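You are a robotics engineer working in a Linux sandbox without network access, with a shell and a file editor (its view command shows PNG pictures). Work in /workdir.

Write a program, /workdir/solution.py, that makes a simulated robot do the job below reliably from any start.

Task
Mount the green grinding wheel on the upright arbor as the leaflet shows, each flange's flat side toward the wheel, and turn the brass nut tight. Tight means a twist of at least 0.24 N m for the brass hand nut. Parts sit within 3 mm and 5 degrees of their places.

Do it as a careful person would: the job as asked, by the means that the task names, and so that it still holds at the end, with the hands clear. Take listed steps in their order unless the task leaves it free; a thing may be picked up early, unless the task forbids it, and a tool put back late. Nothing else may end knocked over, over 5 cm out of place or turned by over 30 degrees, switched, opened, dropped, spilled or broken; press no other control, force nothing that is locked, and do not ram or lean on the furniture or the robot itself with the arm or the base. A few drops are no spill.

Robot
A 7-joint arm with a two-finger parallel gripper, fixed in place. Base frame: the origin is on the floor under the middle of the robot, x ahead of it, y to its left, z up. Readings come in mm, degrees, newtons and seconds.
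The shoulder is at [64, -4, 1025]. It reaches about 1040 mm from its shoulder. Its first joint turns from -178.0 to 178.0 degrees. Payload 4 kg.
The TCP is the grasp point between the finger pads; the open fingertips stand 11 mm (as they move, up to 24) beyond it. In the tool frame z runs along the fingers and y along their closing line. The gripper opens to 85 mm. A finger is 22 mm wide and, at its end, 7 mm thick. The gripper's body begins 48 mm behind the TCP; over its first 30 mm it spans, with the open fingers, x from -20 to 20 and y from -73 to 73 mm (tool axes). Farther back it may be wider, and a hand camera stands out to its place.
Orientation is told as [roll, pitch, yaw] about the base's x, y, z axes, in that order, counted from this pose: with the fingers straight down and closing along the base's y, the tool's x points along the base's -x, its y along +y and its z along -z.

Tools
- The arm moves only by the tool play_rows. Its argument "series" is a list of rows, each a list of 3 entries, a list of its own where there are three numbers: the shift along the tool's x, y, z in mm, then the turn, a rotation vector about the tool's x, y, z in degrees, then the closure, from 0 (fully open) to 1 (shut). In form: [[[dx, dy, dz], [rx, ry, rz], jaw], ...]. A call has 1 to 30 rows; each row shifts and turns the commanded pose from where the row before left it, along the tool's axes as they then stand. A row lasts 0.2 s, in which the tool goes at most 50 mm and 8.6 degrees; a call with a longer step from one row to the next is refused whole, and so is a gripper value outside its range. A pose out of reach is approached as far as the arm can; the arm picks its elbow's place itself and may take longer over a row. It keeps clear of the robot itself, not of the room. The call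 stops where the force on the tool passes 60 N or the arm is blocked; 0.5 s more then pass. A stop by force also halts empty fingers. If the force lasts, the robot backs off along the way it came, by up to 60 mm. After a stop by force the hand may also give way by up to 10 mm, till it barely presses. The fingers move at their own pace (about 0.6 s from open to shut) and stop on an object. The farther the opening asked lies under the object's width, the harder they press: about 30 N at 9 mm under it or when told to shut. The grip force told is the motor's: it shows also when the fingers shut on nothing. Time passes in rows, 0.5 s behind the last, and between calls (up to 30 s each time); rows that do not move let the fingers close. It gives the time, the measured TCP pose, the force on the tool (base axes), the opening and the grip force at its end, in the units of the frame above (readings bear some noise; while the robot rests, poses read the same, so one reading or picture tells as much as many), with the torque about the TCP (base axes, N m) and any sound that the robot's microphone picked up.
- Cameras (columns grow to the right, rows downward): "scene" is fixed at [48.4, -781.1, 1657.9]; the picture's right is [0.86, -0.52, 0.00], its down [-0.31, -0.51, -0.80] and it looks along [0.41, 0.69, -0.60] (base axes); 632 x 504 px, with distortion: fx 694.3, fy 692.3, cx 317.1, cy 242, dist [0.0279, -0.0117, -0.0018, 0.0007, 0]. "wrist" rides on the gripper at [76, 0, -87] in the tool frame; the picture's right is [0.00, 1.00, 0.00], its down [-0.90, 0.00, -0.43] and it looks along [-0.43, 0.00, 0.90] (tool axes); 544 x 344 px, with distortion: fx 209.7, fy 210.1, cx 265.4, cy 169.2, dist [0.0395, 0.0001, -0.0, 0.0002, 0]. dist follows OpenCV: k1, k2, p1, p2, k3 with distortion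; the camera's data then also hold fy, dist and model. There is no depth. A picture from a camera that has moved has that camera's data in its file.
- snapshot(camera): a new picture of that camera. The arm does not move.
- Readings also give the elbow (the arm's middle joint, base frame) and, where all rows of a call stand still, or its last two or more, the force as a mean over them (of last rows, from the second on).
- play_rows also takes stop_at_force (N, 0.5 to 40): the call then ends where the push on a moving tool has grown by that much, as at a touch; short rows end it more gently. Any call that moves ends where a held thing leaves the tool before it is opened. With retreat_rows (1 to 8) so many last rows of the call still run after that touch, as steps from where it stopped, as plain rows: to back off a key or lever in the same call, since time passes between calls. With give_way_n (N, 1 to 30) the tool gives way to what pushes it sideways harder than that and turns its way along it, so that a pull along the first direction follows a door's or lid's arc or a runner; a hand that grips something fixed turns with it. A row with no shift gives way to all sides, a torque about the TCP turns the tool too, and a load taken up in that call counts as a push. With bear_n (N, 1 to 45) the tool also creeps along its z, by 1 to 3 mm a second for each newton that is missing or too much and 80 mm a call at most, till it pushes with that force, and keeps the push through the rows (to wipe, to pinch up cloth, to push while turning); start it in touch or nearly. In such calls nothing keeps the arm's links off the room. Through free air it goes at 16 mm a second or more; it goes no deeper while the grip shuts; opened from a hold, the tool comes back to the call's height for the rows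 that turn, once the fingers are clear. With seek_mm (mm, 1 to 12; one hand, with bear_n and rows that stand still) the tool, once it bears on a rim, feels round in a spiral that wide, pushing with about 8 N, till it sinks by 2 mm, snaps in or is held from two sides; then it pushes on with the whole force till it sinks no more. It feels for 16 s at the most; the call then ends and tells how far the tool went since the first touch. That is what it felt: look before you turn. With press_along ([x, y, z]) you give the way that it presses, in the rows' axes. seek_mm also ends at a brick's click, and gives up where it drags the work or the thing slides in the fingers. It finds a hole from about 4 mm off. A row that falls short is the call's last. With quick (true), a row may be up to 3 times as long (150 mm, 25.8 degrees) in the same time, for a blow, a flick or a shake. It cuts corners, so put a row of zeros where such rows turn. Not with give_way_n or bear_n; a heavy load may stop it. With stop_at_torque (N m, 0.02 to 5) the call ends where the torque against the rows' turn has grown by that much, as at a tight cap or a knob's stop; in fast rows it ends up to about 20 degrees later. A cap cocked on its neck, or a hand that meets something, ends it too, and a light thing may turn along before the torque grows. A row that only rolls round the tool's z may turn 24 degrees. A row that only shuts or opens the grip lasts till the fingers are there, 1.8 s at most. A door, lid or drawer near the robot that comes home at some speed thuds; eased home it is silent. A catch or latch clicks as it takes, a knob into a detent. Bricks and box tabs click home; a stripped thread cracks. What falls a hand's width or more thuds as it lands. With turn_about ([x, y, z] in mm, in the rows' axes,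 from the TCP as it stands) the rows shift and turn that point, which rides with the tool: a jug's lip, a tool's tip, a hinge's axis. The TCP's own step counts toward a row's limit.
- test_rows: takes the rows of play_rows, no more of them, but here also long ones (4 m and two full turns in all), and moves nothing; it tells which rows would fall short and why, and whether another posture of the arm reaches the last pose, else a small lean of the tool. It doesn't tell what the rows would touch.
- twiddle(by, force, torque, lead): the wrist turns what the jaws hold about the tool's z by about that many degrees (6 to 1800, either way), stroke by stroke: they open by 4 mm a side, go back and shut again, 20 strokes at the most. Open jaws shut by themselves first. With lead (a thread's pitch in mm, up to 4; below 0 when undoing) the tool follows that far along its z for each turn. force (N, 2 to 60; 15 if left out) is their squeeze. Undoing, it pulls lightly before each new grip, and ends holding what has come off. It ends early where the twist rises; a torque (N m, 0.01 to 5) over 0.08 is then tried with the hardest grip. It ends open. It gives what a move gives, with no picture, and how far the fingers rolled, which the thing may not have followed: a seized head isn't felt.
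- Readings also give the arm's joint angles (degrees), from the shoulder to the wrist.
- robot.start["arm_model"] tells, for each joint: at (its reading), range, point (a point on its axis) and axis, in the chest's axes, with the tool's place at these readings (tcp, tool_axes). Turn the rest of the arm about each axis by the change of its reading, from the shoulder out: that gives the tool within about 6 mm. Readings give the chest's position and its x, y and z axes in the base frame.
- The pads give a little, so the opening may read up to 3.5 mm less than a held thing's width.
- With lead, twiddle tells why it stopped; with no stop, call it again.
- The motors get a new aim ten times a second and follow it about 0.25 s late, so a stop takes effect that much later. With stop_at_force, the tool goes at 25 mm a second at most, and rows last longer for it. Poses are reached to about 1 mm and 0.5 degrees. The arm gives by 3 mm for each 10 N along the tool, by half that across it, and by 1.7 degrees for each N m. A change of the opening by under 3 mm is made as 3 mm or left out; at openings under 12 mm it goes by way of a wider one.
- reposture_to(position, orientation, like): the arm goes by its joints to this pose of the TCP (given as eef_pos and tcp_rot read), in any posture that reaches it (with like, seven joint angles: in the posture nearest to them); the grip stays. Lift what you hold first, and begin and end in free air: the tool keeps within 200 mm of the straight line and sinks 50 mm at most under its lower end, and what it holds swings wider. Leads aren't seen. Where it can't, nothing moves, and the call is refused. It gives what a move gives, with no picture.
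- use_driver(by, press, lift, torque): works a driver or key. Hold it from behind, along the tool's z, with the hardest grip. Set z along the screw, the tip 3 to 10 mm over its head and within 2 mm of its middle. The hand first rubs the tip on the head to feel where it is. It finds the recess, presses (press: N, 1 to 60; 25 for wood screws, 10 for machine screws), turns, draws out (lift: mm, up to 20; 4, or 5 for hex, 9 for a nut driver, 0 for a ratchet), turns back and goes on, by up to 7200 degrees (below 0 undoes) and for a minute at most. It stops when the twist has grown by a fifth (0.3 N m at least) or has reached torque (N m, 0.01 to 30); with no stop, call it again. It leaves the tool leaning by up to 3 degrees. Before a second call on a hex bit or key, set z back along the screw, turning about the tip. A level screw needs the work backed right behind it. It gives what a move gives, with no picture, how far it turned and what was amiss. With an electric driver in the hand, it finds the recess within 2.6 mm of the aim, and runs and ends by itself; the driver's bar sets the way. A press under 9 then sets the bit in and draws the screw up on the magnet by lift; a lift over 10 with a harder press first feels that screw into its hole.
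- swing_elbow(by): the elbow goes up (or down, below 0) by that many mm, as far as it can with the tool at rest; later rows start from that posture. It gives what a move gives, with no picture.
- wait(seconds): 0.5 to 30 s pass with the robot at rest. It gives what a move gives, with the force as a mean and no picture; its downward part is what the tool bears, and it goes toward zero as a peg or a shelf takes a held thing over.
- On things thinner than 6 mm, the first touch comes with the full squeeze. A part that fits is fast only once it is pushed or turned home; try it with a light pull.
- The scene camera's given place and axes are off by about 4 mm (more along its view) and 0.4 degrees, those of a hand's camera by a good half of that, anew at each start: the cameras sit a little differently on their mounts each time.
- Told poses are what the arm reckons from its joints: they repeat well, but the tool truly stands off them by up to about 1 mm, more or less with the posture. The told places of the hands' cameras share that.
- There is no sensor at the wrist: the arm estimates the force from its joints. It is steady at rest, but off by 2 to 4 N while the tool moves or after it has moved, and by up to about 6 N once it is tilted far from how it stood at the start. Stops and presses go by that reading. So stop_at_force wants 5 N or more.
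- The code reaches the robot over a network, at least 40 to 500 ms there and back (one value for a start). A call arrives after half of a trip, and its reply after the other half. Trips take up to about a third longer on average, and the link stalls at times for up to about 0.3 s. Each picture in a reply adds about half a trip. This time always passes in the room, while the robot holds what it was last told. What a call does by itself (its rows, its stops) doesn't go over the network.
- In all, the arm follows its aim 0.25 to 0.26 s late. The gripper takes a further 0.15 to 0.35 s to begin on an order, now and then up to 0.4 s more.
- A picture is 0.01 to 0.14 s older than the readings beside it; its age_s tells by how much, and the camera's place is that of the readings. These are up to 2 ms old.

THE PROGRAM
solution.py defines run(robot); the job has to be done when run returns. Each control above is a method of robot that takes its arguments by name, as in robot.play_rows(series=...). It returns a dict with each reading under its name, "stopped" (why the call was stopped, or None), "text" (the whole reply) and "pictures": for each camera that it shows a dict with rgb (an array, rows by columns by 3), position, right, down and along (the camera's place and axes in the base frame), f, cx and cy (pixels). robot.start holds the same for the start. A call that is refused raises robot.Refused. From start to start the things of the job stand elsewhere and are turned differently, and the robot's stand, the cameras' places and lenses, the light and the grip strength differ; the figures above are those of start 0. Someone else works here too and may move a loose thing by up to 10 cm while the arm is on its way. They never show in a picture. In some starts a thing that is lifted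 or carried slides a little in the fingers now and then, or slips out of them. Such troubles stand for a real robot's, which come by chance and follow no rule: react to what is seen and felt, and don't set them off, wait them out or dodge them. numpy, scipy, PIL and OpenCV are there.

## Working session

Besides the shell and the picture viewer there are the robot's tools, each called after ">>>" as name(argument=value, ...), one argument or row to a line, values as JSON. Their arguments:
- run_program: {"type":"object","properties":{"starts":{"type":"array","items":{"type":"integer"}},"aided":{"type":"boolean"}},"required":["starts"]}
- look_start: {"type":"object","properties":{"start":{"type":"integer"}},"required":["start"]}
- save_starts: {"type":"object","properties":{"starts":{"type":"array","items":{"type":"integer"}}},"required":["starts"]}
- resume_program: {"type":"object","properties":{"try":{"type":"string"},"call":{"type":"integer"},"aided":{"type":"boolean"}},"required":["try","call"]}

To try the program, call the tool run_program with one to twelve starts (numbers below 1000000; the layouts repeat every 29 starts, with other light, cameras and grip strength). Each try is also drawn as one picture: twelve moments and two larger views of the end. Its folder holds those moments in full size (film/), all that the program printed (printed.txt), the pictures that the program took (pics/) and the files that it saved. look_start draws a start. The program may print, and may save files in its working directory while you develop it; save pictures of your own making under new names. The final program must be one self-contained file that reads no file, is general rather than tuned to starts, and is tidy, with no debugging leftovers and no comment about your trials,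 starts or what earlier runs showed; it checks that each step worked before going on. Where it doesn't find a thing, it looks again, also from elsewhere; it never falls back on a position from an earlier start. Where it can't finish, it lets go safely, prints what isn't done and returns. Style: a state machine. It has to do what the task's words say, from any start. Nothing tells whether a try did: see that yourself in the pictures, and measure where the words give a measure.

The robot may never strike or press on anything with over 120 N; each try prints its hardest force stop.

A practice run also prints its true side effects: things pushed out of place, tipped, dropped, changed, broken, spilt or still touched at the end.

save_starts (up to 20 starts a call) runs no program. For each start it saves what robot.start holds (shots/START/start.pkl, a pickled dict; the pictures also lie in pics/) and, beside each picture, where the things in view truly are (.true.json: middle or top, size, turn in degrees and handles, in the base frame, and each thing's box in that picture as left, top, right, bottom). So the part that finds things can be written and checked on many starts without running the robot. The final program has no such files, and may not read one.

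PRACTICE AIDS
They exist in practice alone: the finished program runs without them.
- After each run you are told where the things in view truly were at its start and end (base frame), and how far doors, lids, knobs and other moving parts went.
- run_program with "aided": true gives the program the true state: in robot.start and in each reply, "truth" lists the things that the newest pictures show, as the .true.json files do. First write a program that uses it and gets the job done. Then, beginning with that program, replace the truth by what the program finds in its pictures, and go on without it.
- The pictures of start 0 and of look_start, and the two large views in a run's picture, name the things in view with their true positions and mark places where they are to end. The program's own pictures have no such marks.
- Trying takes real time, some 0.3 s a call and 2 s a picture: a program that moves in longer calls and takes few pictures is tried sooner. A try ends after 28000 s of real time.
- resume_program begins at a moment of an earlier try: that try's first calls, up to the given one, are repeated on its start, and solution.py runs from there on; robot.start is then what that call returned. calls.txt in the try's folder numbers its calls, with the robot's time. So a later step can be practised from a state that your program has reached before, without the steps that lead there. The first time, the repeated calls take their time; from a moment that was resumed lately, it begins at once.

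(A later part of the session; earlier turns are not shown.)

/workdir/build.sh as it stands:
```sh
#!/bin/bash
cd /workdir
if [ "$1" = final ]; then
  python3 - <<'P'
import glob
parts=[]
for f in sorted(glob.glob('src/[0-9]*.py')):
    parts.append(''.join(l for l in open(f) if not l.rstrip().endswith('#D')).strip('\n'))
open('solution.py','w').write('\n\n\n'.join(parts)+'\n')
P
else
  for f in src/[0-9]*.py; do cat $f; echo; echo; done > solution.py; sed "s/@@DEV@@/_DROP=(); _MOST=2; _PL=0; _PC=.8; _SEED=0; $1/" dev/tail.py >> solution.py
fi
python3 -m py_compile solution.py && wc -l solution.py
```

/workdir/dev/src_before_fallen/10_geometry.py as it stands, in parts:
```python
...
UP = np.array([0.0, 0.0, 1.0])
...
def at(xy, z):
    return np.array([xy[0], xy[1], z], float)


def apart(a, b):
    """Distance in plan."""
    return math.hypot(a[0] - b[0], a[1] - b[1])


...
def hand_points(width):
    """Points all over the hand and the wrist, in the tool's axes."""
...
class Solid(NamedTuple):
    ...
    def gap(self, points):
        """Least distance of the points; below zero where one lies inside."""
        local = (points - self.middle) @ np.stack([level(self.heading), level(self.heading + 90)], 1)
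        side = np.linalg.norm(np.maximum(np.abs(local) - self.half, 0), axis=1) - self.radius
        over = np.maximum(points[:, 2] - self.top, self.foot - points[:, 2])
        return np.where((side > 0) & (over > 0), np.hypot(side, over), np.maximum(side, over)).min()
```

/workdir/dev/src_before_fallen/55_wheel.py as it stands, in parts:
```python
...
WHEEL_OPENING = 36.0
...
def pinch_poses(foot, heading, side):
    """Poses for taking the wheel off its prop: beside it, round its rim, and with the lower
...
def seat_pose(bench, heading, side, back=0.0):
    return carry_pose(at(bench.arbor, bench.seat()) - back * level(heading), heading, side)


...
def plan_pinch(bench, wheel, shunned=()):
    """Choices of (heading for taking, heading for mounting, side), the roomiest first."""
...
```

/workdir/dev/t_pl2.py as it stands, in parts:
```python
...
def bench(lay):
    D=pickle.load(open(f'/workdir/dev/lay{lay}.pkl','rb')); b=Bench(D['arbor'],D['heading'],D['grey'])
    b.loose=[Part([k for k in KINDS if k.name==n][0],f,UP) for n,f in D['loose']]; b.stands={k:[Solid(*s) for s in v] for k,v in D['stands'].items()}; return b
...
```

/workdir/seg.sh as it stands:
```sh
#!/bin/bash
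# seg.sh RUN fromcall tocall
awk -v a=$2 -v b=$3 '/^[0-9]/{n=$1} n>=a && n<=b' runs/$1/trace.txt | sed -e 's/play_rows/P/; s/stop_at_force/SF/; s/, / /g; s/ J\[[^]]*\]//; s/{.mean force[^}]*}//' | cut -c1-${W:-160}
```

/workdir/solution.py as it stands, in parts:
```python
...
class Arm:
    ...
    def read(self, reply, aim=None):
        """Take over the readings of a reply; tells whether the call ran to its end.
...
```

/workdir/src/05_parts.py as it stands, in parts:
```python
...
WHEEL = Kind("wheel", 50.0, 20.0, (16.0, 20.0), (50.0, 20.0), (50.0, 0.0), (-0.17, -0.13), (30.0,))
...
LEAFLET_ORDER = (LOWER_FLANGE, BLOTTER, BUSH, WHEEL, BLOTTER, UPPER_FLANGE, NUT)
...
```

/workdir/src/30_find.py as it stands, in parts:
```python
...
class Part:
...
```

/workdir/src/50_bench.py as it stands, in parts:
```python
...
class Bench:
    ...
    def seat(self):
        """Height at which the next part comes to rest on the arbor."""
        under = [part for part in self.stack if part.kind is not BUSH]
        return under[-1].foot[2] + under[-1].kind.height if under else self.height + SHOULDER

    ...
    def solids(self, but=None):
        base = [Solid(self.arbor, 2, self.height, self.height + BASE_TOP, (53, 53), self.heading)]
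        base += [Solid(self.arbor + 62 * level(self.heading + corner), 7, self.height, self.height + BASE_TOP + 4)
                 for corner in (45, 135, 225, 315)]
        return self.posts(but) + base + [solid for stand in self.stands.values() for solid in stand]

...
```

View /workdir/runs/028_start137/film.png

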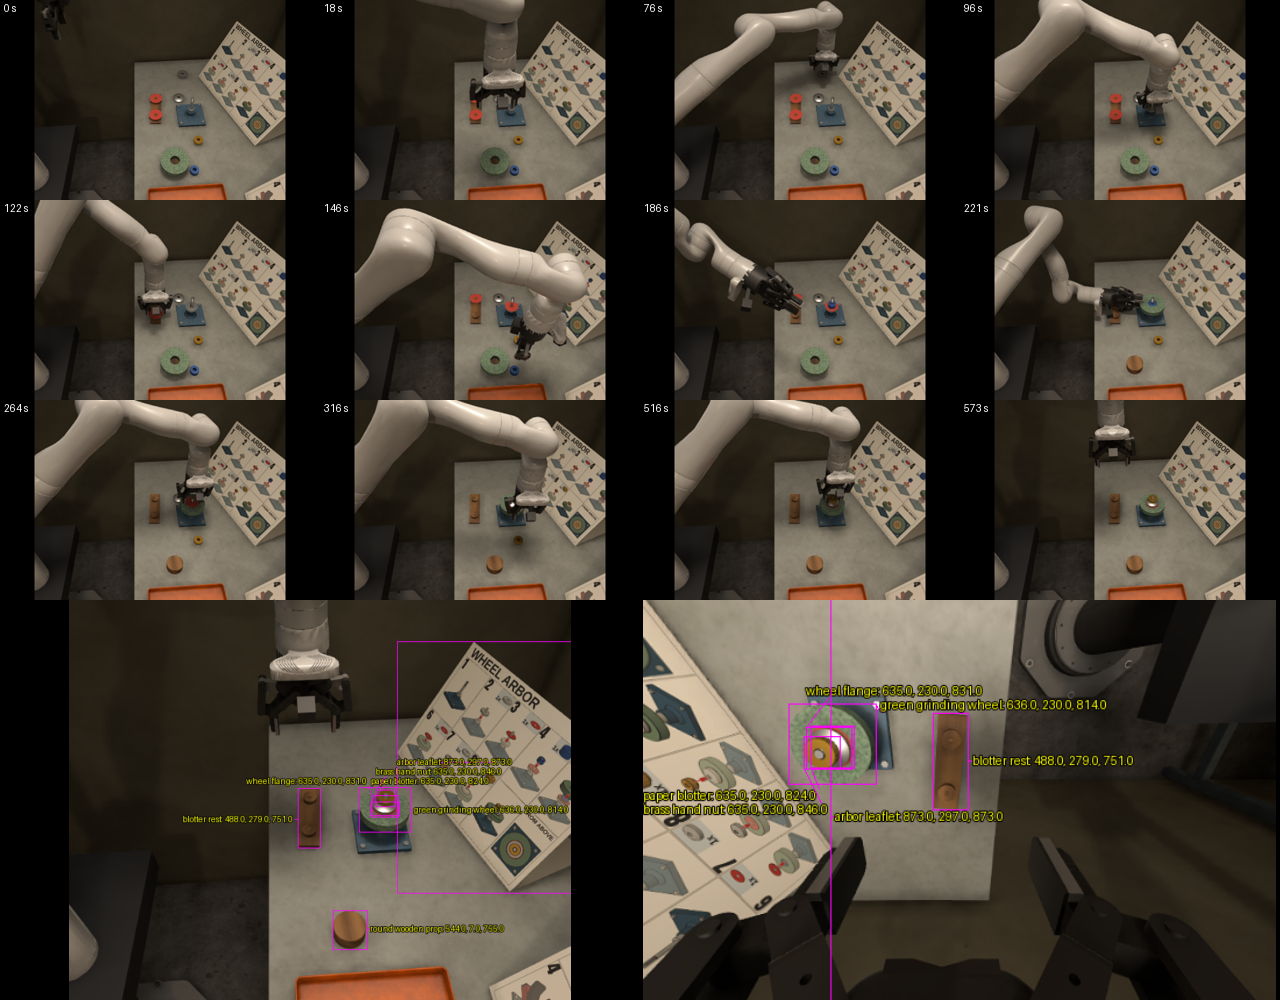

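```bash
cd /workdir; ./build.sh final; grep -n "note(\|_STATE\|#D\|truth\|open(\|pickle\|traceback" solution.py; awk 'length>112{print FILENAME":"FNR": "length}' solution.py; python3 - <<'P'
import ast,collections,re
src=open('solution.py').read(); t=ast.parse(src)
names=collections.Counter()
for n in ast.walk(t):
    if isinstance(n,ast.Name) and isinstance(n.ctx,ast.Load): names[n.id]+=1
    if isinstance(n,ast.Attribute) and isinstance(n.ctx,ast.Load): names[n.attr]+=1
for n in ast.walk(t):
    if isinstance(n,(ast.FunctionDef,ast.ClassDef)) and not names[n.name]: print('unused def',n.name)
    if isinstance(n,ast.Attribute) and isinstance(n.ctx,ast.Store) and not names[n.attr]: print('unused attr',n.attr)
    if isinstance(n,(ast.Import,ast.ImportFrom)):
        for a in n.names:
            if not names[(a.asname or a.name)]: print('unused import',a.name)
for n in t.body:
    if isinstance(n,ast.Assign):
        for m in ast.walk(n):
            if isinstance(m,ast.Name) and isinstance(m.ctx,ast.Store) and not names[m.id]: print('unused const',m.id)
for f in ast.walk(t):
    if isinstance(f,ast.FunctionDef):
        st={m.id for m in ast.walk(f) if isinstance(m,ast.Name) and isinstance(m.ctx,ast.Store)}|{a.arg for a in f.args.args}
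        ld={m.id for m in ast.walk(f) if isinstance(m,ast.Name) and isinstance(m.ctx,ast.Load)}
        u=st-ld-{'_','self'}
        if u: print(f.name,'unused local',u)
P
```

```text
1624 solution.py
solution.py:560: 120
solution.py:621: 113
solution.py:641: 113
solution.py:945: 114
solution.py:1029: 116
solution.py:1065: 115
solution.py:1526: 115
unused def __init__
unused def __init__
unused def __init__
unused def __init__
plan_pinch unused local {'total'}
```

```bash
cd /workdir; ./seg.sh 028_start84 22 45 2>/dev/null | cut -c1-220 | head -70
```

```text
22 P 25  t35.4 p[585.8 86.2 903.2] r[-0.1 20.2 -89.9] F[-0.9 1.0 -0.4] w85.1 g0.0 
23 snap wrist
24 P 5  t37.5 p[584.8 169.8 902.6] r[0.1 -19.8 -90.0] F[-1.1 0.0 0.9] w85.1 g0.0 
25 snap wrist
26 P 3  t39.8 p[584.8 127.4 910.1] r[-0.1 0.1 -89.9] F[0.0 1.8 0.8] w85.1 g0.1 
# calib [0.02 -0.35 -4.15 -0.16 -0.05 -0.28 586.37 128.29 741.21 -0.06] 0.85
# calib [0.02 -0.35 -4.15 -0.28 0.12 -0.35 585.72 128.76 741.49 0.08] 0.86
# calib [-0.67 -0.88 -4.34 -0.28 0.11 -0.35 586.37 128.21 741.39 0.07] 0.82
# calib [-0.67 -0.88 -4.34 -0.28 0.12 -0.36 586.40 128.21 741.44 0.08] 0.86
# stock (<blotter [458.22 97.94 759.43] q0.97> <nut [464.99 -31.45 741.43] q0.95> <blotter [420.18 179.53 759.43] q0.94> <upper flange [541.32 405.80 741.42] q0
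# STATE choose
# STATE grasp
# grasp cost 0.20 76 0
# choice (119.78 0)
27 P 20  t74.5 p[412.7 338.4 908.1] r[-0.2 -0.1 119.5] F[-0.3 -0.2 1.1] w62.5 g0.0 
28 snap wrist
# again <lower flange [413.14 339.17 740.84] q0.81> [0.24 1.00 -0.60]
# tint lower flange [0.01 0.02]
29 P 3 {'SF': 10} t81.4 p[413.7 339.1 789.3] r[-0.1 -0.1 119.7] F[-0.4 1.3 3.2] w61.9 g0.1 
30 snap wrist
    truth wheel flange [441.0 436.0 746.0] tilt 180
    truth paper blotter [419.0 182.0 758.0] tilt 0
    truth reducing bush [498.0 275.0 749.0] tilt 0
    truth green grinding wheel [581.0 -35.0 780.0] tilt 0
    truth paper blotter [457.0 100.0 758.0] tilt 0
    truth wheel flange [541.0 409.0 747.0] tilt 0
    truth brass hand nut [463.0 -29.0 748.0] tilt 0
    truth blotter rest [438.0 141.0 751.0] tilt 0
    truth round wooden prop [581.0 -35.0 755.0] tilt 0
# again <lower flange [413.14 339.17 740.84] q0.00> [0.00 0.00 0.00]
# SETBACK the lower flange has been moved
# STATE survey
31 P 4  t83.3 p[413.8 339.2 908.6] r[-0.1 0.0 119.7] F[-0.3 -0.1 0.4] w61.9 g0.1 
32 P 20  t88.0 p[488.0 323.6 1039.3] r[-0.1 0.2 -89.9] F[-1.0 0.5 0.0] w85.1 g0.0 
33 snap wrist
34 P 12  t91.6 p[568.5 303.9 1041.8] r[-0.2 0.0 -179.8] F[-1.0 0.3 -0.2] w85.1 g0.1 
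35 snap wrist
36 P 5  t93.7 p[457.3 144.1 1039.0] r[-0.2 -0.1 179.8] F[0.6 2.1 0.4] w85.1 g0.0 
37 snap wrist
38 P 5  t95.6 p[568.3 -16.5 1040.0] r[-0.2 -0.4 179.9] F[-1.6 1.5 0.2] w85.1 g0.0 
39 snap wrist
40 P 12  t99.1 p[487.6 -55.4 1040.3] r[-0.1 0.0 90.0] F[0.9 0.8 -0.2] w85.1 g0.0 
41 snap wrist
# stock (<blotter [458.28 97.88 759.43] q0.97> <bush [499.32 272.36 741.44] q0.94> <nut [465.07 -31.61 741.43] q0.93> <blotter [420.23 179.48 759.43] q0.92> <up
# tint lower flange [0.02 0.01]
# tint lower flange [0.02 0.01]
# tint lower flange [0.02 0.01]
# tint lower flange [0.02 -0.00]
# tint lower flange [0.02 0.00]
# lying [442.42 432.30 741.44] <lower flange [441.91 433.49 739.39] q0.73> [0.00 0.00 1.00] 0.68 5 5
# STATE choose
# STATE grasp
# grasp cost 30.15 44 -5
# choice (92.62 -5)
42 P 13  t132.8 p[442.2 432.6 907.3] r[-0.1 -4.9 92.5] F[-1.5 -1.5 0.7] w61.9 g0.0 
43 snap wrist
# again <lower flange [443.03 433.93 741.23] q0.79> [1.11 0.42 -0.20]
# tint lower flange [0.02 0.01]
44 P 3 {'SF': 10} t139.3 p[442.9 432.9 790.5] r[-0.1 -5.0 92.5] F[0.7 1.6 2.4] w61.9 g0.0 
45 snap wrist
# again <lower flange [442.77 433.72 741.01] q0.86> [-0.27 -0.21 -0.22]
# tint lower flange [0.05 -0.07]
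# again <lower flange [442.83 433.92 740.78] q0.81> [0.07 0.20 -0.23]
# tint lower flange [0.05 -0.07]
```

```bash
cd /workdir; cat dev/t_pl2.py; cat dev/lib.py | head -60; ls dev | head -80
```

```text
from lib import *
def bench(lay):
    D=pickle.load(open(f'/workdir/dev/lay{lay}.pkl','rb')); b=Bench(D['arbor'],D['heading'],D['grey'])
    b.loose=[Part([k for k in KINDS if k.name==n][0],f,UP) for n,f in D['loose']]; b.stands={k:[Solid(*s) for s in v] for k,v in D['stands'].items()}; return b
def names(b):
    N={id(s):k for k,v in b.stands.items() for s in v}; return lambda s:N.get(id(s),'r%.0f'%s.radius)
if __name__=='__main__':
 for lay in range(29):
    if not os.path.exists(f'/workdir/dev/lay{lay}.pkl'): continue
    b=bench(lay); out=[]
    for k in LEAFLET_ORDER:
        p=[p for p in b.loose if p.kind is k][0]
        if k is WHEEL:
            a,c,side=next(plan_pinch(b,p)); hand=hand_points(WHEEL_OPENING); nm=names(b)
            for what,P,S in (('take',pinch_poses(p.foot,a,side),[s for s in b.solids(p) if apart(s.middle,p.foot)>10]),('mount',[seat_pose(b,c,side,x) for x in (0,28)],b.solids(p))):
                pts=np.vstack([hand@ax.T+pl for pl,ax in P]); out+=['%s %s %.0f'%(what,nm(s),s.gap(pts)) for s in S if s.gap(pts)<5]
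                if b.wall_gap(pts)<8: out.append('%s wall %.0f'%(what,b.wall_gap(pts)))
            if out: out.append(str((a,c,side)))
        b.loose.remove(p); b.stack.append(Part(k,at(b.arbor,b.seat()),UP))
    if out: print(lay,out)
from tools import load, tile, glob, pickle, json, os, sys
import time
def note(*a): pass
for _f in sorted(glob.glob('/workdir/src/[0-9]*.py')): exec(compile(open(_f).read(),_f,'exec'))
np.set_printoptions(precision=2,suppress=True,linewidth=220)
def shots(run):
    L=pickle.load(open(f'/workdir/runs/{run}/log.pkl','rb'))
    return [l for l in L if 'tag' in l]
def mkview(l,mount=None):
    r=l['pose']; return View(l['pictures']['wrist'],mount,(np.array(r['eef_pos']),axes_of(r['tcp_rot']),r['grip_width']))
def overlay(view,curves,k=4,half=75,reach=1.5,centre=None,posts=()):
    P,T=(np.vstack([c[i] for c in curves]) for i in (0,1)); ok=np.concatenate([c[2] for c in curves])&~hidden(view.place,P,posts)
    uv=view.pixels(P); c=np.median(uv,0) if centre is None else centre; o=np.round(c-half).astype(int)
    im=cv2.warpAffine(np.clip(view.rgb[...,::-1],0,255)**.7*5.4,np.array([[k,0,-o[0]*k],[0,k,-o[1]*k]],float),(2*half*k,2*half*k),flags=cv2.INTER_CUBIC).clip(0,255).astype(np.uint8)
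    f,n,s=view.edges(P,T,reach); ok=ok&view.shows(uv)
    for q,ff,ss in zip(uv[ok],f[ok],s[ok]):
        good=ss>.035 and np.linalg.norm(ff-q)<.7
        cv2.circle(im,tuple(np.round((q-o)*k).astype(int).tolist()),1,(0,255,0) if good else (0,0,255),-1)
    return im
def dump(run):
    d=pickle.load(open(f'/workdir/runs/{run}/log.pkl','rb')); return {l['tag']:l for l in d['log']},d['keep']
def zoom(view,centre,half=60,k=5,gamma=.7):
    o=np.round(view.pixels(np.asarray(centre,float))-half).astype(int)
    return cv2.warpAffine((np.clip(view.rgb[...,::-1],0,255)/255)**gamma*255,np.array([[k,0,-o[0]*k],[0,k,-o[1]*k]],float),(2*half*k,2*half*k),flags=cv2.INTER_CUBIC).clip(0,255).astype(np.uint8)
P.pkl
arb.pkl
base.py
cal.pkl
cal9.pkl
colstat.py
e1.py
e2.py
e3.py
e4.py
e5.py
e6.py
lay0.pkl
lay1.pkl
lay10.pkl
lay11.pkl
lay12.pkl
lay13.pkl
lay14.pkl
lay15.pkl
lay16.pkl
lay17.pkl
lay18.pkl
lay19.pkl
lay2.pkl
lay20.pkl
lay21.pkl
lay22.pkl
lay23.pkl
lay24.pkl
lay25.pkl
lay26.pkl
lay27.pkl
lay28.pkl
lay3.pkl
lay4.pkl
lay5.pkl
lay8.pkl
lay9.pkl
lib.py
src_before_fallen
sub.py
t_24.py
t_50.py
t_all.py
t_blot.py
t_cal.py
t_dims.py
t_fall.py
t_fall2.py
t_fl.py
t_grasp.py
t_lay.py
t_mask.py
t_new.py
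t_nut.py
t_one.py
t_one2.py
t_pl.py
t_pl2.py
t_plan.py
t_pose.py
t_scan.py
t_sd.py
t_seat.py
t_sh.py
t_side.py
t_spot.py
t_sv.py
t_tray.py
t_v.py
t_wall.py
t_wbias.py
t_wbias2.py
t_wh.py
t_wh2.py
t_wh3.py
tail.py
tools.py
v.py
```

```bash
cd /workdir/dev; cat > t_lays.py <<'P'
from t_pl2 import *
for lay in range(29):
    if not os.path.exists(f'/workdir/dev/lay{lay}.pkl'): continue
    b=bench(lay)
    d={}
    for p in b.loose: d.setdefault(p.kind.name[:5],[]).append((p.foot-b.arbor)[:2])
    print(lay,np.round(b.arbor[:2]),' '.join(f"{k}({np.mean(v,0)[0]:.0f},{np.mean(v,0)[1]:.0f})" for k,v in sorted(d.items())))
P
python3 t_lays.py
```

```text
0 [737.  31.] blott(-149,25) bush(-10,119) lower(-44,182) nut(-169,142) upper(-154,-104) wheel(-65,-183)
1 [584.  78.] blott(-153,22) bush(-3,-124) lower(-135,220) nut(-83,69) upper(-34,250) wheel(-84,-163)
2 [585.  80.] blott(-154,-25) bush(25,101) lower(-111,213) nut(81,188) upper(-100,144) wheel(-38,-221)
3 [636. 181.] blott(-168,-16) bush(30,-91) lower(-111,150) nut(-125,-133) upper(-205,227) wheel(-1,-194)
4 [685. 179.] blott(-152,90) bush(-99,-56) lower(-37,221) nut(-24,-116) upper(-39,132) wheel(-146,-157)
5 [684.  81.] blott(-157,-6) bush(-124,-220) lower(-139,177) nut(-130,-135) upper(-9,266) wheel(9,-139)
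8 [685.  81.] blott(-166,65) bush(-3,-151) lower(-64,272) nut(-148,-218) upper(-149,207) wheel(-71,-145)
9 [634. 228.] blott(-172,56) bush(33,-220) lower(-0,198) nut(-143,-111) upper(-173,247) wheel(-22,-120)
10 [586.  30.] blott(-104,-10) bush(1,-217) lower(-100,155) nut(-11,-100) upper(13,134) wheel(-132,-177)
11 [736. 131.] blott(-170,46) bush(18,-178) lower(-52,201) nut(-78,1) upper(-92,292) wheel(-93,-129)
12 [735. 131.] blott(-172,24) bush(-48,-163) lower(-117,232) nut(44,-106) upper(-74,152) wheel(-158,-150)
13 [633. 132.] blott(-139,29) bush(12,-103) lower(-161,187) nut(-198,-137) upper(-20,157) wheel(-107,-150)
14 [686.  80.] blott(-161,-50) bush(-64,-115) lower(-86,234) nut(-186,196) upper(-57,118) wheel(-5,-202)
15 [585.  29.] blott(-139,21) bush(-152,-105) lower(-61,296) nut(92,46) upper(-77,167) wheel(-27,-166)
16 [686. 180.] blott(-157,99) bush(-139,-249) lower(-92,267) nut(-215,-68) upper(-7,138) wheel(-117,-151)
17 [686.  81.] blott(-131,-48) bush(-196,-246) lower(-2,190) nut(-15,-108) upper(-135,161) wheel(-87,-201)
18 [687. 230.] blott(-88,50) bush(-76,-84) lower(-163,224) nut(8,-157) upper(-8,204) wheel(-91,-228)
19 [735. 129.] blott(-109,35) bush(-116,-243) lower(-126,222) nut(-228,-0) upper(-24,129) wheel(-80,-149)
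20 [686. 132.] blott(-120,127) bush(-117,-153) lower(9,219) nut(-176,-261) upper(61,141) wheel(3,-190)
21 [636. 231.] blott(-142,48) bush(-23,-247) lower(-2,249) nut(11,-126) upper(-38,98) wheel(-90,-222)
22 [634. 181.] blott(-177,12) bush(-52,109) lower(-44,255) nut(-109,197) upper(-23,178) wheel(-93,-164)
23 [686.  30.] blott(-152,-64) bush(-65,-97) lower(-101,220) nut(-144,-236) upper(-105,66) wheel(-5,-204)
24 [586.  79.] blott(-99,71) bush(94,6) lower(-49,260) nut(95,-144) upper(-150,252) wheel(-139,-154)
25 [636.  30.] blott(-177,23) bush(16,117) lower(-135,246) nut(-16,-88) upper(30,199) wheel(-69,-210)
26 [584. 129.] blott(-147,11) bush(-87,144) lower(-174,210) nut(-121,-159) upper(-45,278) wheel(-3,-164)
27 [633. 179.] blott(-166,24) bush(-145,-202) lower(-121,197) nut(-22,168) upper(-83,308) wheel(-86,-232)
28 [636. 180.] blott(-127,48) bush(-210,35) lower(-95,179) nut(56,144) upper(-138,261) wheel(-97,-151)
```

```bash
cd /workdir/dev; cat > t_mix.py <<'P'
from t_pl2 import *
import multiprocessing as mp
def shifted(lay,xy):
    b=bench(lay); d=at(np.subtract(xy,b.arbor[:2]),0)
    b.arbor=b.arbor+d
    for p in b.loose: p.foot=p.foot+d
    b.stands={k:[s._replace(middle=s.middle+d) for s in v] for k,v in b.stands.items()}
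    return b
def one(arg):
    lay,xy=arg; b=shifted(lay,xy); out=[]
    for k in LEAFLET_ORDER[:4]:
        p=[p for p in b.loose if p.kind is k][0]
        if k is WHEEL:
            pl=next(plan_pinch(b,p),None)
            if pl is None: return lay,xy,['NOPLAN']
            a,c,side=pl; hand=hand_points(WHEEL_OPENING); nm=names(b)
            for what,P,S in (('take',pinch_poses(p.foot,a,side),[s for s in b.solids(p) if apart(s.middle,p.foot)>10]),('mount',[seat_pose(b,c,side,x) for x in (0,28)],b.solids(p))):
                pts=np.vstack([hand@ax.T+pl for pl,ax in P]); out+=['%s %s %.0f'%(what,nm(s),s.gap(pts)) for s in S if s.gap(pts)<1]
            if out: out.append(str((a,c,side)))
        b.loose.remove(p); b.stack.append(Part(k,at(b.arbor,b.seat()),UP))
    return lay,xy,out
if __name__=='__main__':
    jobs=[(l,(x,y)) for l in range(29) if os.path.exists(f'lay{l}.pkl') for x in (585,635,685,735) for y in (30,80,130,180,230)]
    with mp.Pool(2) as P: R=P.map(one,jobs,8)
    print(len(R),sum(bool(r[2]) for r in R))
    for r in R:
        if r[2]: print(r)
P
OMP_NUM_THREADS=1 OPENBLAS_NUM_THREADS=1 timeout 570 python3 t_mix.py
```

```text
(no output)
```

```bash
cd /workdir/dev; sed -i 's/for x in (585,635,685,735) for y in (30,80,130,180,230)/for x,y in ((585,30),(585,230),(735,30),(735,230),(635,130),(685,230),(585,130))/' t_mix.py; OMP_NUM_THREADS=1 OPENBLAS_NUM_THREADS=1 timeout 570 python3 t_mix.py
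```

```text
189 1
(21, (585, 230), ['mount rest 1', '(-35, -15, -1)'])
```

```bash
cd /workdir; grep -n "STATE screw" runs/028_start89/trace.txt; sed -n '/STATE screw/,$p' runs/028_start89/trace.txt | cut -c1-260 | head -70; grep -il "crack\|thud" runs/02[78]*/trace.txt
```

```text
351:# STATE screw
# STATE screw
170 twiddle 0 {'by': 720.0, 'force': 20, 'torque': 0.3, 'lead': 1.75} t436.8 p[584.6, 79.5, 875.1] r[0.3, 0.1, 89.6] F[1.0, -0.3, 3.8] w51.6 g0.1 J[20, 40, 20, 84, -14, 59, -88] {'mean force': [0.95, -0.38, 3.79], 'fingers rolled': 720.0, 'strokes': 6}
171 twiddle 0 {'by': 720.0, 'force': 20, 'torque': 0.3, 'lead': 1.75} t497.0 p[584.5, 79.1, 871.6] r[0.4, -0.7, 89.7] F[0.1, 0.1, 0.5] w51.6 g0.0 J[20, 40, 21, 84, -17, 60, -85] {'mean force': [0.09, 0.17, 0.5], 'fingers rolled': 720.0, 'strokes': 6}
172 twiddle 0 {'by': 720.0, 'force': 20, 'torque': 0.3, 'lead': 1.75} t557.5 p[584.6, 79.7, 868.9] r[0.5, -1.2, 89.5] F[1.6, 1.2, 2.2] w52.0 g0.2 J[20, 40, 22, 84, -18, 59, -85] {'mean force': [1.3, 1.13, 2.25], 'fingers rolled': 720.0, 'strokes': 6}
173 twiddle 0 {'by': 320.0, 'force': 20, 'torque': 0.3, 'lead': 1.75} t570.4 p[584.8, 79.7, 869.0] r[0.7, -0.8, 67.4] F[1.9, 0.4, 3.2] w51.2 g0.1 J[24, 41, 28, 84, -22, 60, -104] {'stopped': 'the twist at the wrist rose to the torque asked for', 'mean force': 
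# STATE tighten
174 play_rows 2  t572.0 p[584.8, 79.7, 869.0] r[0.7, -0.8, 67.4] F[1.9, 0.4, 3.2] w47.2 g0.1 J[24, 41, 28, 84, -22, 60, -104] {'mean force': [1.9, 0.39, 3.15]}
175 play_rows 12  t575.2 p[585.0, 80.1, 868.8] r[-0.3, -0.1, 160.3] F[2.0, 1.1, 1.8] w47.2 g0.1 J[11, 39, 4, 84, -3, 57, -26] 
176 play_rows 2  t577.2 p[584.5, 79.2, 868.9] r[-0.2, -0.2, 160.0] F[0.2, -0.5, 2.0] w34.0 g24.5 J[11, 39, 4, 84, -3, 57, -26] {'mean force': [0.84, -0.1, 1.79]}
177 play_rows 7 {'stop_at_torque': 0.55} t580.2 p[583.9, 80.3, 869.1] r[0.0, 0.0, 112.7] F[-1.3, -1.2, 0.9] w34.4 g24.7 J[18, 40, 17, 84, -12, 58, -66] 
178 play_rows 2  t582.0 p[584.5, 79.7, 868.9] r[0.0, 0.0, 112.1] F[0.9, -0.3, 0.1] w46.8 g0.0 J[18, 40, 17, 84, -13, 58, -66] {'mean force': [-0.01, -0.13, 0.37]}
179 play_rows 8  t584.4 p[584.3, 79.7, 869.0] r[0.3, 0.1, 170.4] F[0.7, -2.7, 1.6] w46.8 g0.1 J[10, 39, 2, 84, -1, 57, -18] 
180 play_rows 2  t586.5 p[584.1, 79.3, 869.2] r[0.3, 0.0, 170.2] F[-1.6, -4.3, 2.4] w34.8 g24.9 J[10, 39, 2, 84, -1, 57, -18] {'mean force': [-0.54, -3.48, 2.11]}
181 play_rows 7 {'stop_at_torque': 0.32} t588.4 p[584.8, 79.2, 869.3] r[0.3, 0.1, 151.2] F[-1.5, -1.9, 3.3] w33.6 g24.9 J[13, 39, 7, 84, -5, 57, -34] {'stopped': 'stopped in row 4: the torque grew by the amount asked; the commanded pose is now the measured one
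182 play_rows 2  t590.0 p[584.8, 79.2, 869.3] r[0.3, 0.0, 151.2] F[0.2, -1.0, 2.9] w47.2 g0.0 J[13, 39, 7, 84, -5, 57, -34] {'mean force': [-0.1, -1.12, 2.96]}
183 play_rows 4  t591.5 p[585.2, 79.8, 869.6] r[-0.2, 0.1, 180.0] F[1.9, -1.2, 2.4] w47.2 g0.2 J[8, 39, -1, 84, 1, 57, -9] 
184 play_rows 2  t593.1 p[585.1, 79.4, 869.7] r[0.2, -0.1, -180.0] F[1.1, 0.3, 2.0] w33.6 g25.1 J[8, 40, -1, 83, 1, 57, -9] {'mean force': [1.12, -0.4, 1.99]}
185 play_rows 6 {'stop_at_torque': 0.55} t595.5 p[584.7, 78.7, 869.8] r[-0.1, -0.1, 131.9] F[0.4, -0.4, 2.8] w34.4 g24.8 J[15, 39, 12, 84, -9, 57, -49] 
186 play_rows 2  t597.0 p[584.7, 78.7, 869.8] r[-0.1, -0.1, 131.9] F[0.9, 0.0, 2.7] w47.2 g0.0 J[15, 39, 12, 84, -9, 58, -49] {'mean force': [0.66, 0.0, 2.74]}
187 play_rows 8  t599.4 p[585.5, 78.9, 869.9] r[0.1, 0.0, -170.1] F[0.2, -0.9, 2.0] w47.2 g0.0 J[6, 40, -3, 83, 3, 57, -1] 
188 play_rows 2  t601.0 p[585.0, 79.3, 869.7] r[0.0, 0.0, -170.2] F[0.2, 0.4, 2.0] w34.4 g24.5 J[6, 40, -3, 83, 3, 57, -1] {'mean force': [0.28, -0.23, 1.87]}
189 play_rows 6 {'stop_at_torque': 0.32} t603.5 p[585.3, 78.5, 869.6] r[-0.2, -0.1, 147.5] F[1.8, -2.2, 2.3] w34.0 g24.8 J[13, 39, 8, 84, -6, 57, -36] {'stopped': 'stopped in row 6: the torque grew by the amount asked; the commanded pose is now the measured on
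190 play_rows 2  t605.0 p[585.2, 78.6, 869.6] r[-0.2, -0.1, 147.6] F[1.3, -2.0, 2.3] w46.4 g0.1 J[13, 39, 8, 84, -6, 57, -36] {'mean force': [1.4, -2.1, 2.35]}
191 play_rows 7  t607.2 p[585.3, 78.5, 869.6] r[0.0, 0.0, -159.8] F[0.3, 0.1, 0.5] w46.4 g0.1 J[5, 40, -6, 83, 5, 57, 8] 
192 play_rows 2  t609.3 p[585.0, 79.3, 869.6] r[-0.1, -0.1, -159.8] F[-2.1, 1.7, 1.6] w34.4 g24.4 J[5, 40, -6, 83, 4, 57, 8] {'mean force': [-1.21, 1.15, 1.28]}
193 play_rows 7 {'stop_at_torque': 0.55} t611.9 p[584.5, 78.9, 869.7] r[-0.3, -0.3, 152.3] F[0.5, -0.9, 1.6] w33.6 g22.7 J[12, 39, 6, 84, -5, 57, -32] 
# felt 2 4
# STATE release
194 play_rows 2  t613.4 p[585.3, 78.2, 869.4] r[-0.3, -0.1, 152.1] F[1.4, -2.2, 1.6] w46.4 g0.0 J[12, 39, 6, 84, -5, 57, -32] {'mean force': [1.01, -1.62, 1.49]}
# STATE inspect
195 play_rows 2  t614.6 p[585.0, 78.0, 908.5] r[-0.3, 0.0, 152.1] F[1.3, 0.9, 0.9] w46.4 g0.0 J[12, 36, 7, 81, -5, 62, -32] 
196 play_rows 8  t617.0 p[584.4, 80.2, 907.2] r[0.0, 0.0, 90.0] F[2.0, -2.1, 1.3] w85.2 g0.0 J[22, 38, 23, 82, -15, 64, -87] 
197 snap wrist
    truth brass hand nut [585.0, 80.0, 846.0] tilt 0
# seated <nut [584.45 79.62 837.45] q0.77> [-0.07 0.44 -1.47]
# tint nut [0.33 -1.31]
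# STATE finish
198 play_rows 5  t619.2 p[434.0, 77.6, 1041.6] r[-0.3, 0.0, 90.1] F[2.2, -0.5, 0.3] w85.2 g0.0 J[32, 11, 25, 96, -5, 74, -96] 
runs/027_start76/trace.txt
runs/027_start79/trace.txt
```

```bash
cd /workdir; cat dev/tail.py
```

```text
import pickle as _pickle
exec("@@DEV@@")
_T = open('trace.txt', 'w'); _LOG = []; _STATE = {'t': 0.0}
def _fmt(a):
    if isinstance(a, (float, np.floating)): return f'{a:.2f}'
    if isinstance(a, np.ndarray): return '[' + ' '.join(f'{x:.2f}' for x in a.ravel()) + ']'
    if isinstance(a, Part): return f'<{a.kind.name} {_fmt(a.foot)} q{a.quality:.2f}>'
    if isinstance(a, (tuple, list)): return '(' + ' '.join(map(_fmt, a)) + ')'
    return str(a)
def note(*a):
    _T.write('# ' + ' '.join(map(_fmt, a)) + '\n'); _T.flush()
class _Rec:
    def __init__(s, r):
        s._r = r; s.start = r.start; s.Refused = r.Refused; s.n = 0; s.pose = r.start; s.seen = {}; s.drops = {}; s.rng = np.random.default_rng(int(abs(r.start['eef_pos'][0] * 1000 + r.start['joint angles'][0] * 77)) + _SEED)
    def __getattr__(s, name):
        def call(**kw):
            if _DROP and name == 'play_rows' and _STATE.get('s') == 'carry' and s.pose['grip_force'] > .7:
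                kind = _STATE['picks'][-1][0] if _STATE.get('picks') else ''
                rows = kw['series']; lifting = abs(rows[0][0][2]) > 10
                if kind in _DROP and s.drops.get(kind, 0) < _MOST and s.rng.random() < (_PL if lifting else _PC):
                    s.drops[kind] = s.drops.get(kind, 0) + 1
                    k = max(0, int(s.rng.integers(len(rows))) - 1); jaw = max(0, 1 - (s.pose['grip_width'] + 5) / 85)
                    kw['series'] = ([[r[0], r[1], jaw if i >= k else r[2]] for i, r in enumerate(rows)] + [[[0, 0, 0], [0, 0, 0], jaw]] * 2)[:29] + [[[0, 0, 0], [0, 0, 0], rows[0][2]]]
                    note('DROP', kind, 'lift' if lifting else 'carry', k, len(rows)); s.seen = {k: v[:] for k, v in s.seen.items()}
            try: rep = getattr(s._r, name)(**kw)
            except s.Refused as e:
                s.n += 1; _T.write(f'{s.n} {name} REFUSED {e}\n'); raise
            s.n += 1
            o = {k: v for k, v in kw.items() if k not in ('series', 'like', 'position', 'orientation')}
            if name == 'snapshot':
                _LOG.append(dict(rep, tag=s.n, pose=s.pose, state=_STATE.get('s')))
                _T.write(f'{s.n} snap {kw["camera"]}\n')
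                for t in rep.get('truth', []):
                    if any(k in t['name'] for k in ('wheel', 'blotter', 'bush', 'hand nut', 'prop')):
                        old = s.seen.setdefault(t['name'], [])
                        if all(np.linalg.norm(np.subtract(t['centre'], c)) > 1.5 for c in old):
                            old.append(t['centre']); _T.write(f"    truth {t['name']} {t['centre']} tilt {t.get('tilt')}\n")
            elif 'eef_pos' in rep:
                s.pose = {k: v for k, v in rep.items() if k not in ('pictures', 'truth', 'text')}
                extra = {k: v for k, v in s.pose.items() if k not in _BASE and v is not None}
                _T.write(f"{s.n} {name} {len(kw.get('series', []))} {o or ''} t{rep['time_s']} p{rep['eef_pos']} r{rep['tcp_rot']} F{rep['force']} w{rep['grip_width']} g{rep['grip_force']} J{[round(j) for j in rep['joint angles']]} {extra or ''}\n")
            else:
                _T.write(f"{s.n} {name} {rep.get('text')}\n")
            _T.flush()
            return rep
        return call
_BASE = ('time_s', 'eef_pos', 'tcp_rot', 'force', 'ft_torque', 'grip_width', 'grip_force', 'joint angles', 'elbow', "joints allow a turn about the tool's z of", 'chest position', 'chest axes')
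_run = run
def run(robot):
    try: _run(_Rec(robot))
    except Exception as e:
        import traceback; _T.write(traceback.format_exc()); _T.flush(); print('CRASH', repr(e)[:80])
    finally: _pickle.dump(dict(log=_LOG, keep=_STATE), open('log.pkl', 'wb'))
```

```bash
cd /workdir; grep -io ".\{30\}\(crack\|thud\).\{40\}" runs/027_start7[69]/trace.txt; tail -12 runs/028_start89/calls.txt; cp solution.py /tmp/final_candidate.py; cat > solution.py <<'P'
import numpy as np
def run(robot):
    def rows(n, deg, jaw): return [[[0,0,0],[0,0,deg],jaw]]*n
    def show(tag, r): print(tag, r['tcp_rot'], 'T', r['ft_torque'], 'w', r['grip_width'], str(r['stopped'])[:24])
    def nut():
        r = robot.snapshot(camera='scene'); r2 = robot.snapshot(camera='wrist')
        print('   nut', [(t['centre'], t.get('turn'), t.get('yaw'), t.get('turn_deg')) for t in r['truth'] + r2['truth'] if 'nut' in t['name']][:1])
    o = 1 - 46.6/85
    nut()
    for lim in (0.32, 0.24):
        show('back', robot.play_rows(series=rows(6, -8, o)))
        show(f'open stroke {lim}', robot.play_rows(series=rows(6, 8, o), stop_at_torque=lim))
    show('back', robot.play_rows(series=rows(3, -8, o)))
    show('shut', robot.play_rows(series=rows(2, 0, 1)))
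    for k in range(8):
        show('on 1 deg', robot.play_rows(series=rows(1, 1, 1)))
    nut()
    show('open', robot.play_rows(series=rows(2, 0, o)))
    show('shut', robot.play_rows(series=rows(2, 0, 1)))
    for k in range(8):
        show('off 1 deg', robot.play_rows(series=rows(1, -1, 1)))
    nut()
    show('open', robot.play_rows(series=rows(2, 0, o)))
P
```

```text
runs/027_start76/trace.txt: the measured one', 'heard': 'thud', 'stopped in row 4': 'the held thing l
runs/027_start79/trace.txt: the measured one', 'heard': 'thud', 'stopped in row 4': 'the held thing l
187 599.4 s play_rows
188 601.0 s play_rows
189 603.5 s play_rows
190 605.0 s play_rows
191 607.2 s play_rows
192 609.3 s play_rows
193 611.9 s play_rows
194 613.4 s play_rows
195 614.6 s play_rows
196 617.0 s play_rows
197 617.2 s snapshot
198 619.2 s play_rows
```

>>> resume_program(
  try="028_start89",
  call=194,
  aided=true,
)

```text
start 89: the program ran to its end; ended at 648 s after 31 calls; force stops 0; side effects: none; picture: runs/029_start89/film.png
truly, at the start (base frame, mm): wheel flange middle [473.0, 294.0, 746.0], turned -92.0 degrees; paper blotter middle [447.0, 97.0, 758.0], turned -112.0 degrees; reducing bush middle [610.0, 181.0, 749.0], turned -165.0 degrees; green grinding wheel middle [546.0, -141.0, 780.0], turned -87.0 degrees; paper blotter middle [414.0, 13.0, 758.0], turned -112.0 degrees; wheel flange middle [485.0, 225.0, 747.0], turned -90.0 degrees; brass hand nut middle [666.0, 269.0, 748.0], turned -36.0 degrees; blotter rest middle [430.0, 55.0, 751.0], turned -112.0 degrees; round wooden prop middle [546.0, -141.0, 755.0], turned -87.0 degrees; arbor leaflet middle [824.0, 25.0, 873.0], turned -96.0 degrees; orange scrap tray middle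 [520.0, -275.0, 755.0], turned 0.0 degrees
truly, at the end (base frame, mm): paper blotter middle [585.0, 79.0, 824.0], turned -89.0 degrees; green grinding wheel middle [585.0, 80.0, 814.0], turned -69.0 degrees; wheel flange middle [585.0, 80.0, 831.0], turned -106.0 degrees; brass hand nut middle [585.0, 80.0, 846.0], turned 45.0 degrees; blotter rest middle [430.0, 55.0, 751.0], turned -112.0 degrees; arbor leaflet middle [824.0, 25.0, 873.0], turned -96.0 degrees; round wooden prop middle [546.0, -141.0, 755.0], turned -87.0 degrees; orange scrap tray middle [520.0, -275.0, 755.0], turned 0.0 degrees
   nut [([585.0, 80.0, 846.0], None, 46.0, None)]
back [-0.1, 0.0, -160.0] T [0.16, 0.3, 0.05] w 46.4 None
open stroke 0.32 [-0.4, -0.1, 152.1] T [0.19, 0.15, 0.06] w 46.4 None
back [-0.1, 0.0, -159.6] T [0.25, -0.12, -0.08] w 46.4 None
open stroke 0.24 [-0.4, -0.1, 152.3] T [0.14, 0.04, 0.0] w 46.4 None
back [-0.3, -0.1, 176.1] T [0.08, 0.14, -0.03] w 46.4 None
shut [-0.3, 0.0, 176.2] T [0.39, -0.03, 0.0] w 34.0 None
on 1 deg [-0.3, 0.0, 175.9] T [0.19, 0.01, 0.32] w 34.0 None
on 1 deg [-0.3, 0.0, 174.8] T [0.17, 0.04, 0.3] w 34.0 None
on 1 deg [-0.4, 0.0, 174.0] T [0.12, 0.05, 0.31] w 34.4 None
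on 1 deg [-0.4, 0.0, 172.9] T [-0.01, 0.1, 0.34] w 34.4 None
on 1 deg [-0.4, 0.0, 171.7] T [0.04, 0.04, 0.23] w 34.4 None
on 1 deg [-0.4, 0.0, 170.6] T [-0.14, 0.09, 0.28] w 34.4 None
on 1 deg [-0.4, 0.0, 169.7] T [-0.07, 0.06, 0.24] w 34.4 None
on 1 deg [-0.4, 0.1, 168.7] T [-0.03, 0.01, 0.27] w 34.4 None
   nut [([585.0, 80.0, 846.0], None, 44.0, None)]
open [-0.4, 0.1, 168.0] T [-0.06, -0.04, -0.03] w 47.2 None
shut [-0.4, 0.1, 168.0] T [-0.12, 0.08, 0.03] w 34.4 None
off 1 deg [-0.4, 0.1, 168.8] T [0.06, 0.06, -0.18] w 34.4 None
off 1 deg [-0.4, 0.1, 169.8] T [-0.02, -0.04, -0.2] w 34.4 None
off 1 deg [-0.4, 0.1, 170.9] T [-0.06, -0.09, -0.16] w 34.4 None
off 1 deg [-0.3, 0.1, 171.9] T [-0.04, -0.06, -0.16] w 34.4 None
off 1 deg [-0.3, 0.1, 172.9] T [-0.09, -0.04, -0.15] w 34.4 None
off 1 deg [-0.3, 0.2, 173.9] T [0.0, -0.04, -0.15] w 34.4 None
off 1 deg [-0.3, 0.1, 175.0] T [-0.05, 0.0, -0.06] w 34.0 None
off 1 deg [-0.3, 0.1, 176.1] T [0.06, -0.03, -0.05] w 34.0 None
   nut [([585.0, 80.0, 846.0], None, 45.0, None)]
open [-0.2, 0.1, 176.2] T [0.04, -0.02, -0.04] w 46.4 None
```

```bash
cd /workdir; cat > solution.py <<'P'
import numpy as np
def run(robot):
    def rows(n, deg, jaw): return [[[0,0,0],[0,0,deg],jaw]]*n
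    def nut():
        r = robot.snapshot(camera='wrist')
        return [(t.get('yaw')) for t in r['truth'] if 'nut' in t['name']][:1]
    def show(tag, r): print(tag, r['tcp_rot'][2], 'Tz', r['ft_torque'][2], 'w', r['grip_width'], 'g', r['grip_force'], str(r['stopped'])[:17], nut())
    o = 1 - 46.6/85
    P = robot.play_rows
    print('after twiddle', nut())
    P(series=rows(2, 0, o)); P(series=rows(12, -8, o))
    for lim in (0.24, 0.32, 0.55, 0.55, 0.55, 1.0, 1.0):
        P(series=rows(2, 0, 1))
        r = P(series=rows(6, 8, 1), stop_at_torque=lim); show(f'stroke {lim}', r)
        P(series=rows(2, 0, o)); P(series=rows(5, -8, o))
    P(series=rows(6, 8, o)); P(series=rows(2, 0, 1))
    for k in range(10):
        show('off 6', P(series=rows(1, -6, 1)))
    for k in range(24):
        show('on 3', P(series=rows(1, 3, 1)))
    P(series=rows(2, 0, o))
P
```

```text
(no output)
```

>>> resume_program(
  try="028_start89",
  call=173,
  aided=true,
)

```text
start 89: the program ran to its end; ended at 681 s after 109 calls; force stops 0; side effects: none; picture: runs/030_start89/film.png
truly, at the start (base frame, mm): wheel flange middle [473.0, 294.0, 746.0], turned -92.0 degrees; paper blotter middle [447.0, 97.0, 758.0], turned -112.0 degrees; reducing bush middle [610.0, 181.0, 749.0], turned -165.0 degrees; green grinding wheel middle [546.0, -141.0, 780.0], turned -87.0 degrees; paper blotter middle [414.0, 13.0, 758.0], turned -112.0 degrees; wheel flange middle [485.0, 225.0, 747.0], turned -90.0 degrees; brass hand nut middle [666.0, 269.0, 748.0], turned -36.0 degrees; blotter rest middle [430.0, 55.0, 751.0], turned -112.0 degrees; round wooden prop middle [546.0, -141.0, 755.0], turned -87.0 degrees; arbor leaflet middle [824.0, 25.0, 873.0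], turned -96.0 degrees; orange scrap tray middle [520.0, -275.0, 755.0], turned 0.0 degrees
truly, at the end (base frame, mm): paper blotter middle [585.0, 79.0, 824.0], turned -90.0 degrees; green grinding wheel middle [585.0, 80.0, 814.0], turned -69.0 degrees; wheel flange middle [585.0, 80.0, 831.0], turned -107.0 degrees; brass hand nut middle [585.0, 80.0, 846.0], turned 47.0 degrees; blotter rest middle [430.0, 55.0, 751.0], turned -112.0 degrees; arbor leaflet middle [824.0, 25.0, 873.0], turned -96.0 degrees; round wooden prop middle [546.0, -141.0, 755.0], turned -87.0 degrees; orange scrap tray middle [520.0, -275.0, 755.0], turned 0.0 degrees
after twiddle [52.0]
stroke 0.24 154.7 Tz -0.29 w 33.6 g 24.8 stopped in row 3: [49.0]
stroke 0.32 -178.5 Tz 0.04 w 33.6 g 25.1 stopped in row 4: [48.0]
stroke 0.55 174.0 Tz 0.21 w 34.4 g 24.4 None [47.0]
stroke 0.55 165.6 Tz 0.17 w 34.8 g 25.2 None [47.0]
stroke 0.55 157.3 Tz 0.13 w 34.0 g 24.5 None [47.0]
stroke 1.0 149.9 Tz 0.32 w 33.6 g 22.6 None [46.0]
stroke 1.0 141.8 Tz 0.31 w 34.4 g 24.8 None [46.0]
off 6 139.2 Tz -0.13 w 34.8 g 25.3 None [46.0]
off 6 145.4 Tz 0.15 w 34.4 g 25.0 None [46.0]
off 6 150.9 Tz -0.09 w 33.6 g 24.6 None [46.0]
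off 6 156.6 Tz -0.31 w 34.0 g 24.9 None [48.0]
off 6 163.0 Tz -0.22 w 34.0 g 24.6 None [54.0]
off 6 169.1 Tz -0.19 w 34.0 g 25.2 None [60.0]
off 6 175.2 Tz -0.14 w 34.0 g 24.4 None [66.0]
off 6 -178.8 Tz -0.14 w 34.0 g 24.8 None [73.0]
off 6 -172.9 Tz -0.09 w 34.0 g 25.2 None [79.0]
off 6 -166.6 Tz 0.0 w 34.0 g 24.6 None [85.0]
on 3 -169.4 Tz 0.01 w 33.6 g 25.4 None [84.0]
on 3 -172.6 Tz 0.13 w 33.6 g 25.2 None [81.0]
on 3 -175.5 Tz 0.07 w 33.6 g 24.3 None [79.0]
on 3 -178.4 Tz 0.13 w 33.6 g 24.6 None [76.0]
on 3 178.7 Tz 0.1 w 33.6 g 25.0 None [73.0]
on 3 175.7 Tz 0.04 w 33.6 g 25.2 None [70.0]
on 3 172.7 Tz 0.16 w 33.6 g 24.8 None [67.0]
on 3 169.7 Tz 0.21 w 33.6 g 24.9 None [64.0]
on 3 166.7 Tz 0.25 w 33.6 g 25.1 None [61.0]
on 3 163.9 Tz 0.29 w 33.6 g 24.7 None [59.0]
on 3 160.8 Tz 0.27 w 33.6 g 24.9 None [56.0]
on 3 157.9 Tz 0.26 w 33.6 g 24.6 None [53.0]
on 3 155.0 Tz 0.32 w 33.6 g 25.3 None [51.0]
on 3 152.0 Tz 0.37 w 33.6 g 24.7 None [49.0]
on 3 149.2 Tz 0.37 w 34.0 g 24.6 None [48.0]
on 3 146.0 Tz 0.31 w 34.4 g 24.7 None [48.0]
on 3 143.0 Tz 0.38 w 34.4 g 25.0 None [47.0]
on 3 139.8 Tz 0.19 w 34.8 g 24.4 None [47.0]
on 3 136.7 Tz 0.1 w 34.8 g 24.8 None [47.0]
on 3 134.0 Tz 0.19 w 34.8 g 24.9 None [47.0]
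on 3 130.5 Tz 0.14 w 34.4 g 24.9 None [47.0]
on 3 127.6 Tz 0.09 w 34.4 g 24.7 None [47.0]
on 3 124.5 Tz 0.08 w 34.0 g 24.4 None [47.0]
on 3 121.7 Tz 0.32 w 33.6 g 24.4 None [47.0]
```

```bash
cd /workdir; python3 - <<'P'
import glob,re,collections
rows=[]
for f in glob.glob('runs/02[0-8]_start*/trace.txt')+glob.glob('runs/01[5-9]_start*/trace.txt'):
    t=open(f).read()
    if '# STATE tighten' not in t or '# felt' not in t: continue
    seg=t.split('# STATE tighten')[-1]
    g=[float(x) for x in re.findall(r' g([\d.]+) ',seg) if float(x)>5]
    felt=re.search(r'# felt (\d+) (\d+)',seg)
    tw='the twist at the wrist rose' in t
    if g and felt: rows.append((sorted(g)[len(g)//2],felt.groups(),tw,f.split('/')[1]))
rows.sort(); print(len(rows))
for r in rows[:12]+rows[-4:]: print(r)
print(collections.Counter(r[1] for r in rows), collections.Counter(r[2] for r in rows))
P
```

```text
90
(20.6, ('2', '5'), True, '021_start51')
(20.9, ('2', '7'), True, '018_start18')
(21.7, ('2', '4'), True, '016_start19')
(21.8, ('2', '4'), True, '021_start56')
(21.8, ('2', '5'), True, '019_start37')
(22.7, ('2', '4'), True, '020_start45')
(22.7, ('2', '5'), True, '021_start53')
(22.7, ('2', '5'), True, '027_start75')
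(22.7, ('2', '7'), True, '016_start15')
(22.9, ('3', '4'), True, '019_start15')
(23.5, ('5', '4'), True, '015_start7')
(23.7, ('2', '5'), True, '019_start24')
(44.5, ('5', '4'), True, '027_start81')
(44.6, ('5', '4'), True, '027_start86')
(44.7, ('4', '4'), True, '018_start25')
(44.8, ('4', '4'), True, '020_start41')
Counter({('5', '4'): 23, ('3', '4'): 20, ('4', '4'): 17, ('2', '4'): 16, ('2', '5'): 7, ('2', '7'): 4, ('0', '9'): 2, ('1', '9'): 1}) Counter({True: 87, False: 3})
```

```bash
cd /workdir; grep -l "^# felt [01] " runs/*/trace.txt | while read f; do echo $f $(grep -c DROP $f) $(grep -h "^# felt" $f) $(tail -1 $(dirname $f)/printed.txt | cut -c1-80); done
```

```text
runs/025_start68/trace.txt 4 # felt 0 9 Stopped: the nut does not get tight. Not mounted: nut. The nut is not tight.
runs/025_start69/trace.txt 4 # felt 0 9 Stopped: the nut does not get tight. Not mounted: nut. The nut is not tight.
runs/025_start71/trace.txt 4 # felt 1 9 Stopped: the nut is not to be seen. Not mounted: nut. The nut is not tight.
```

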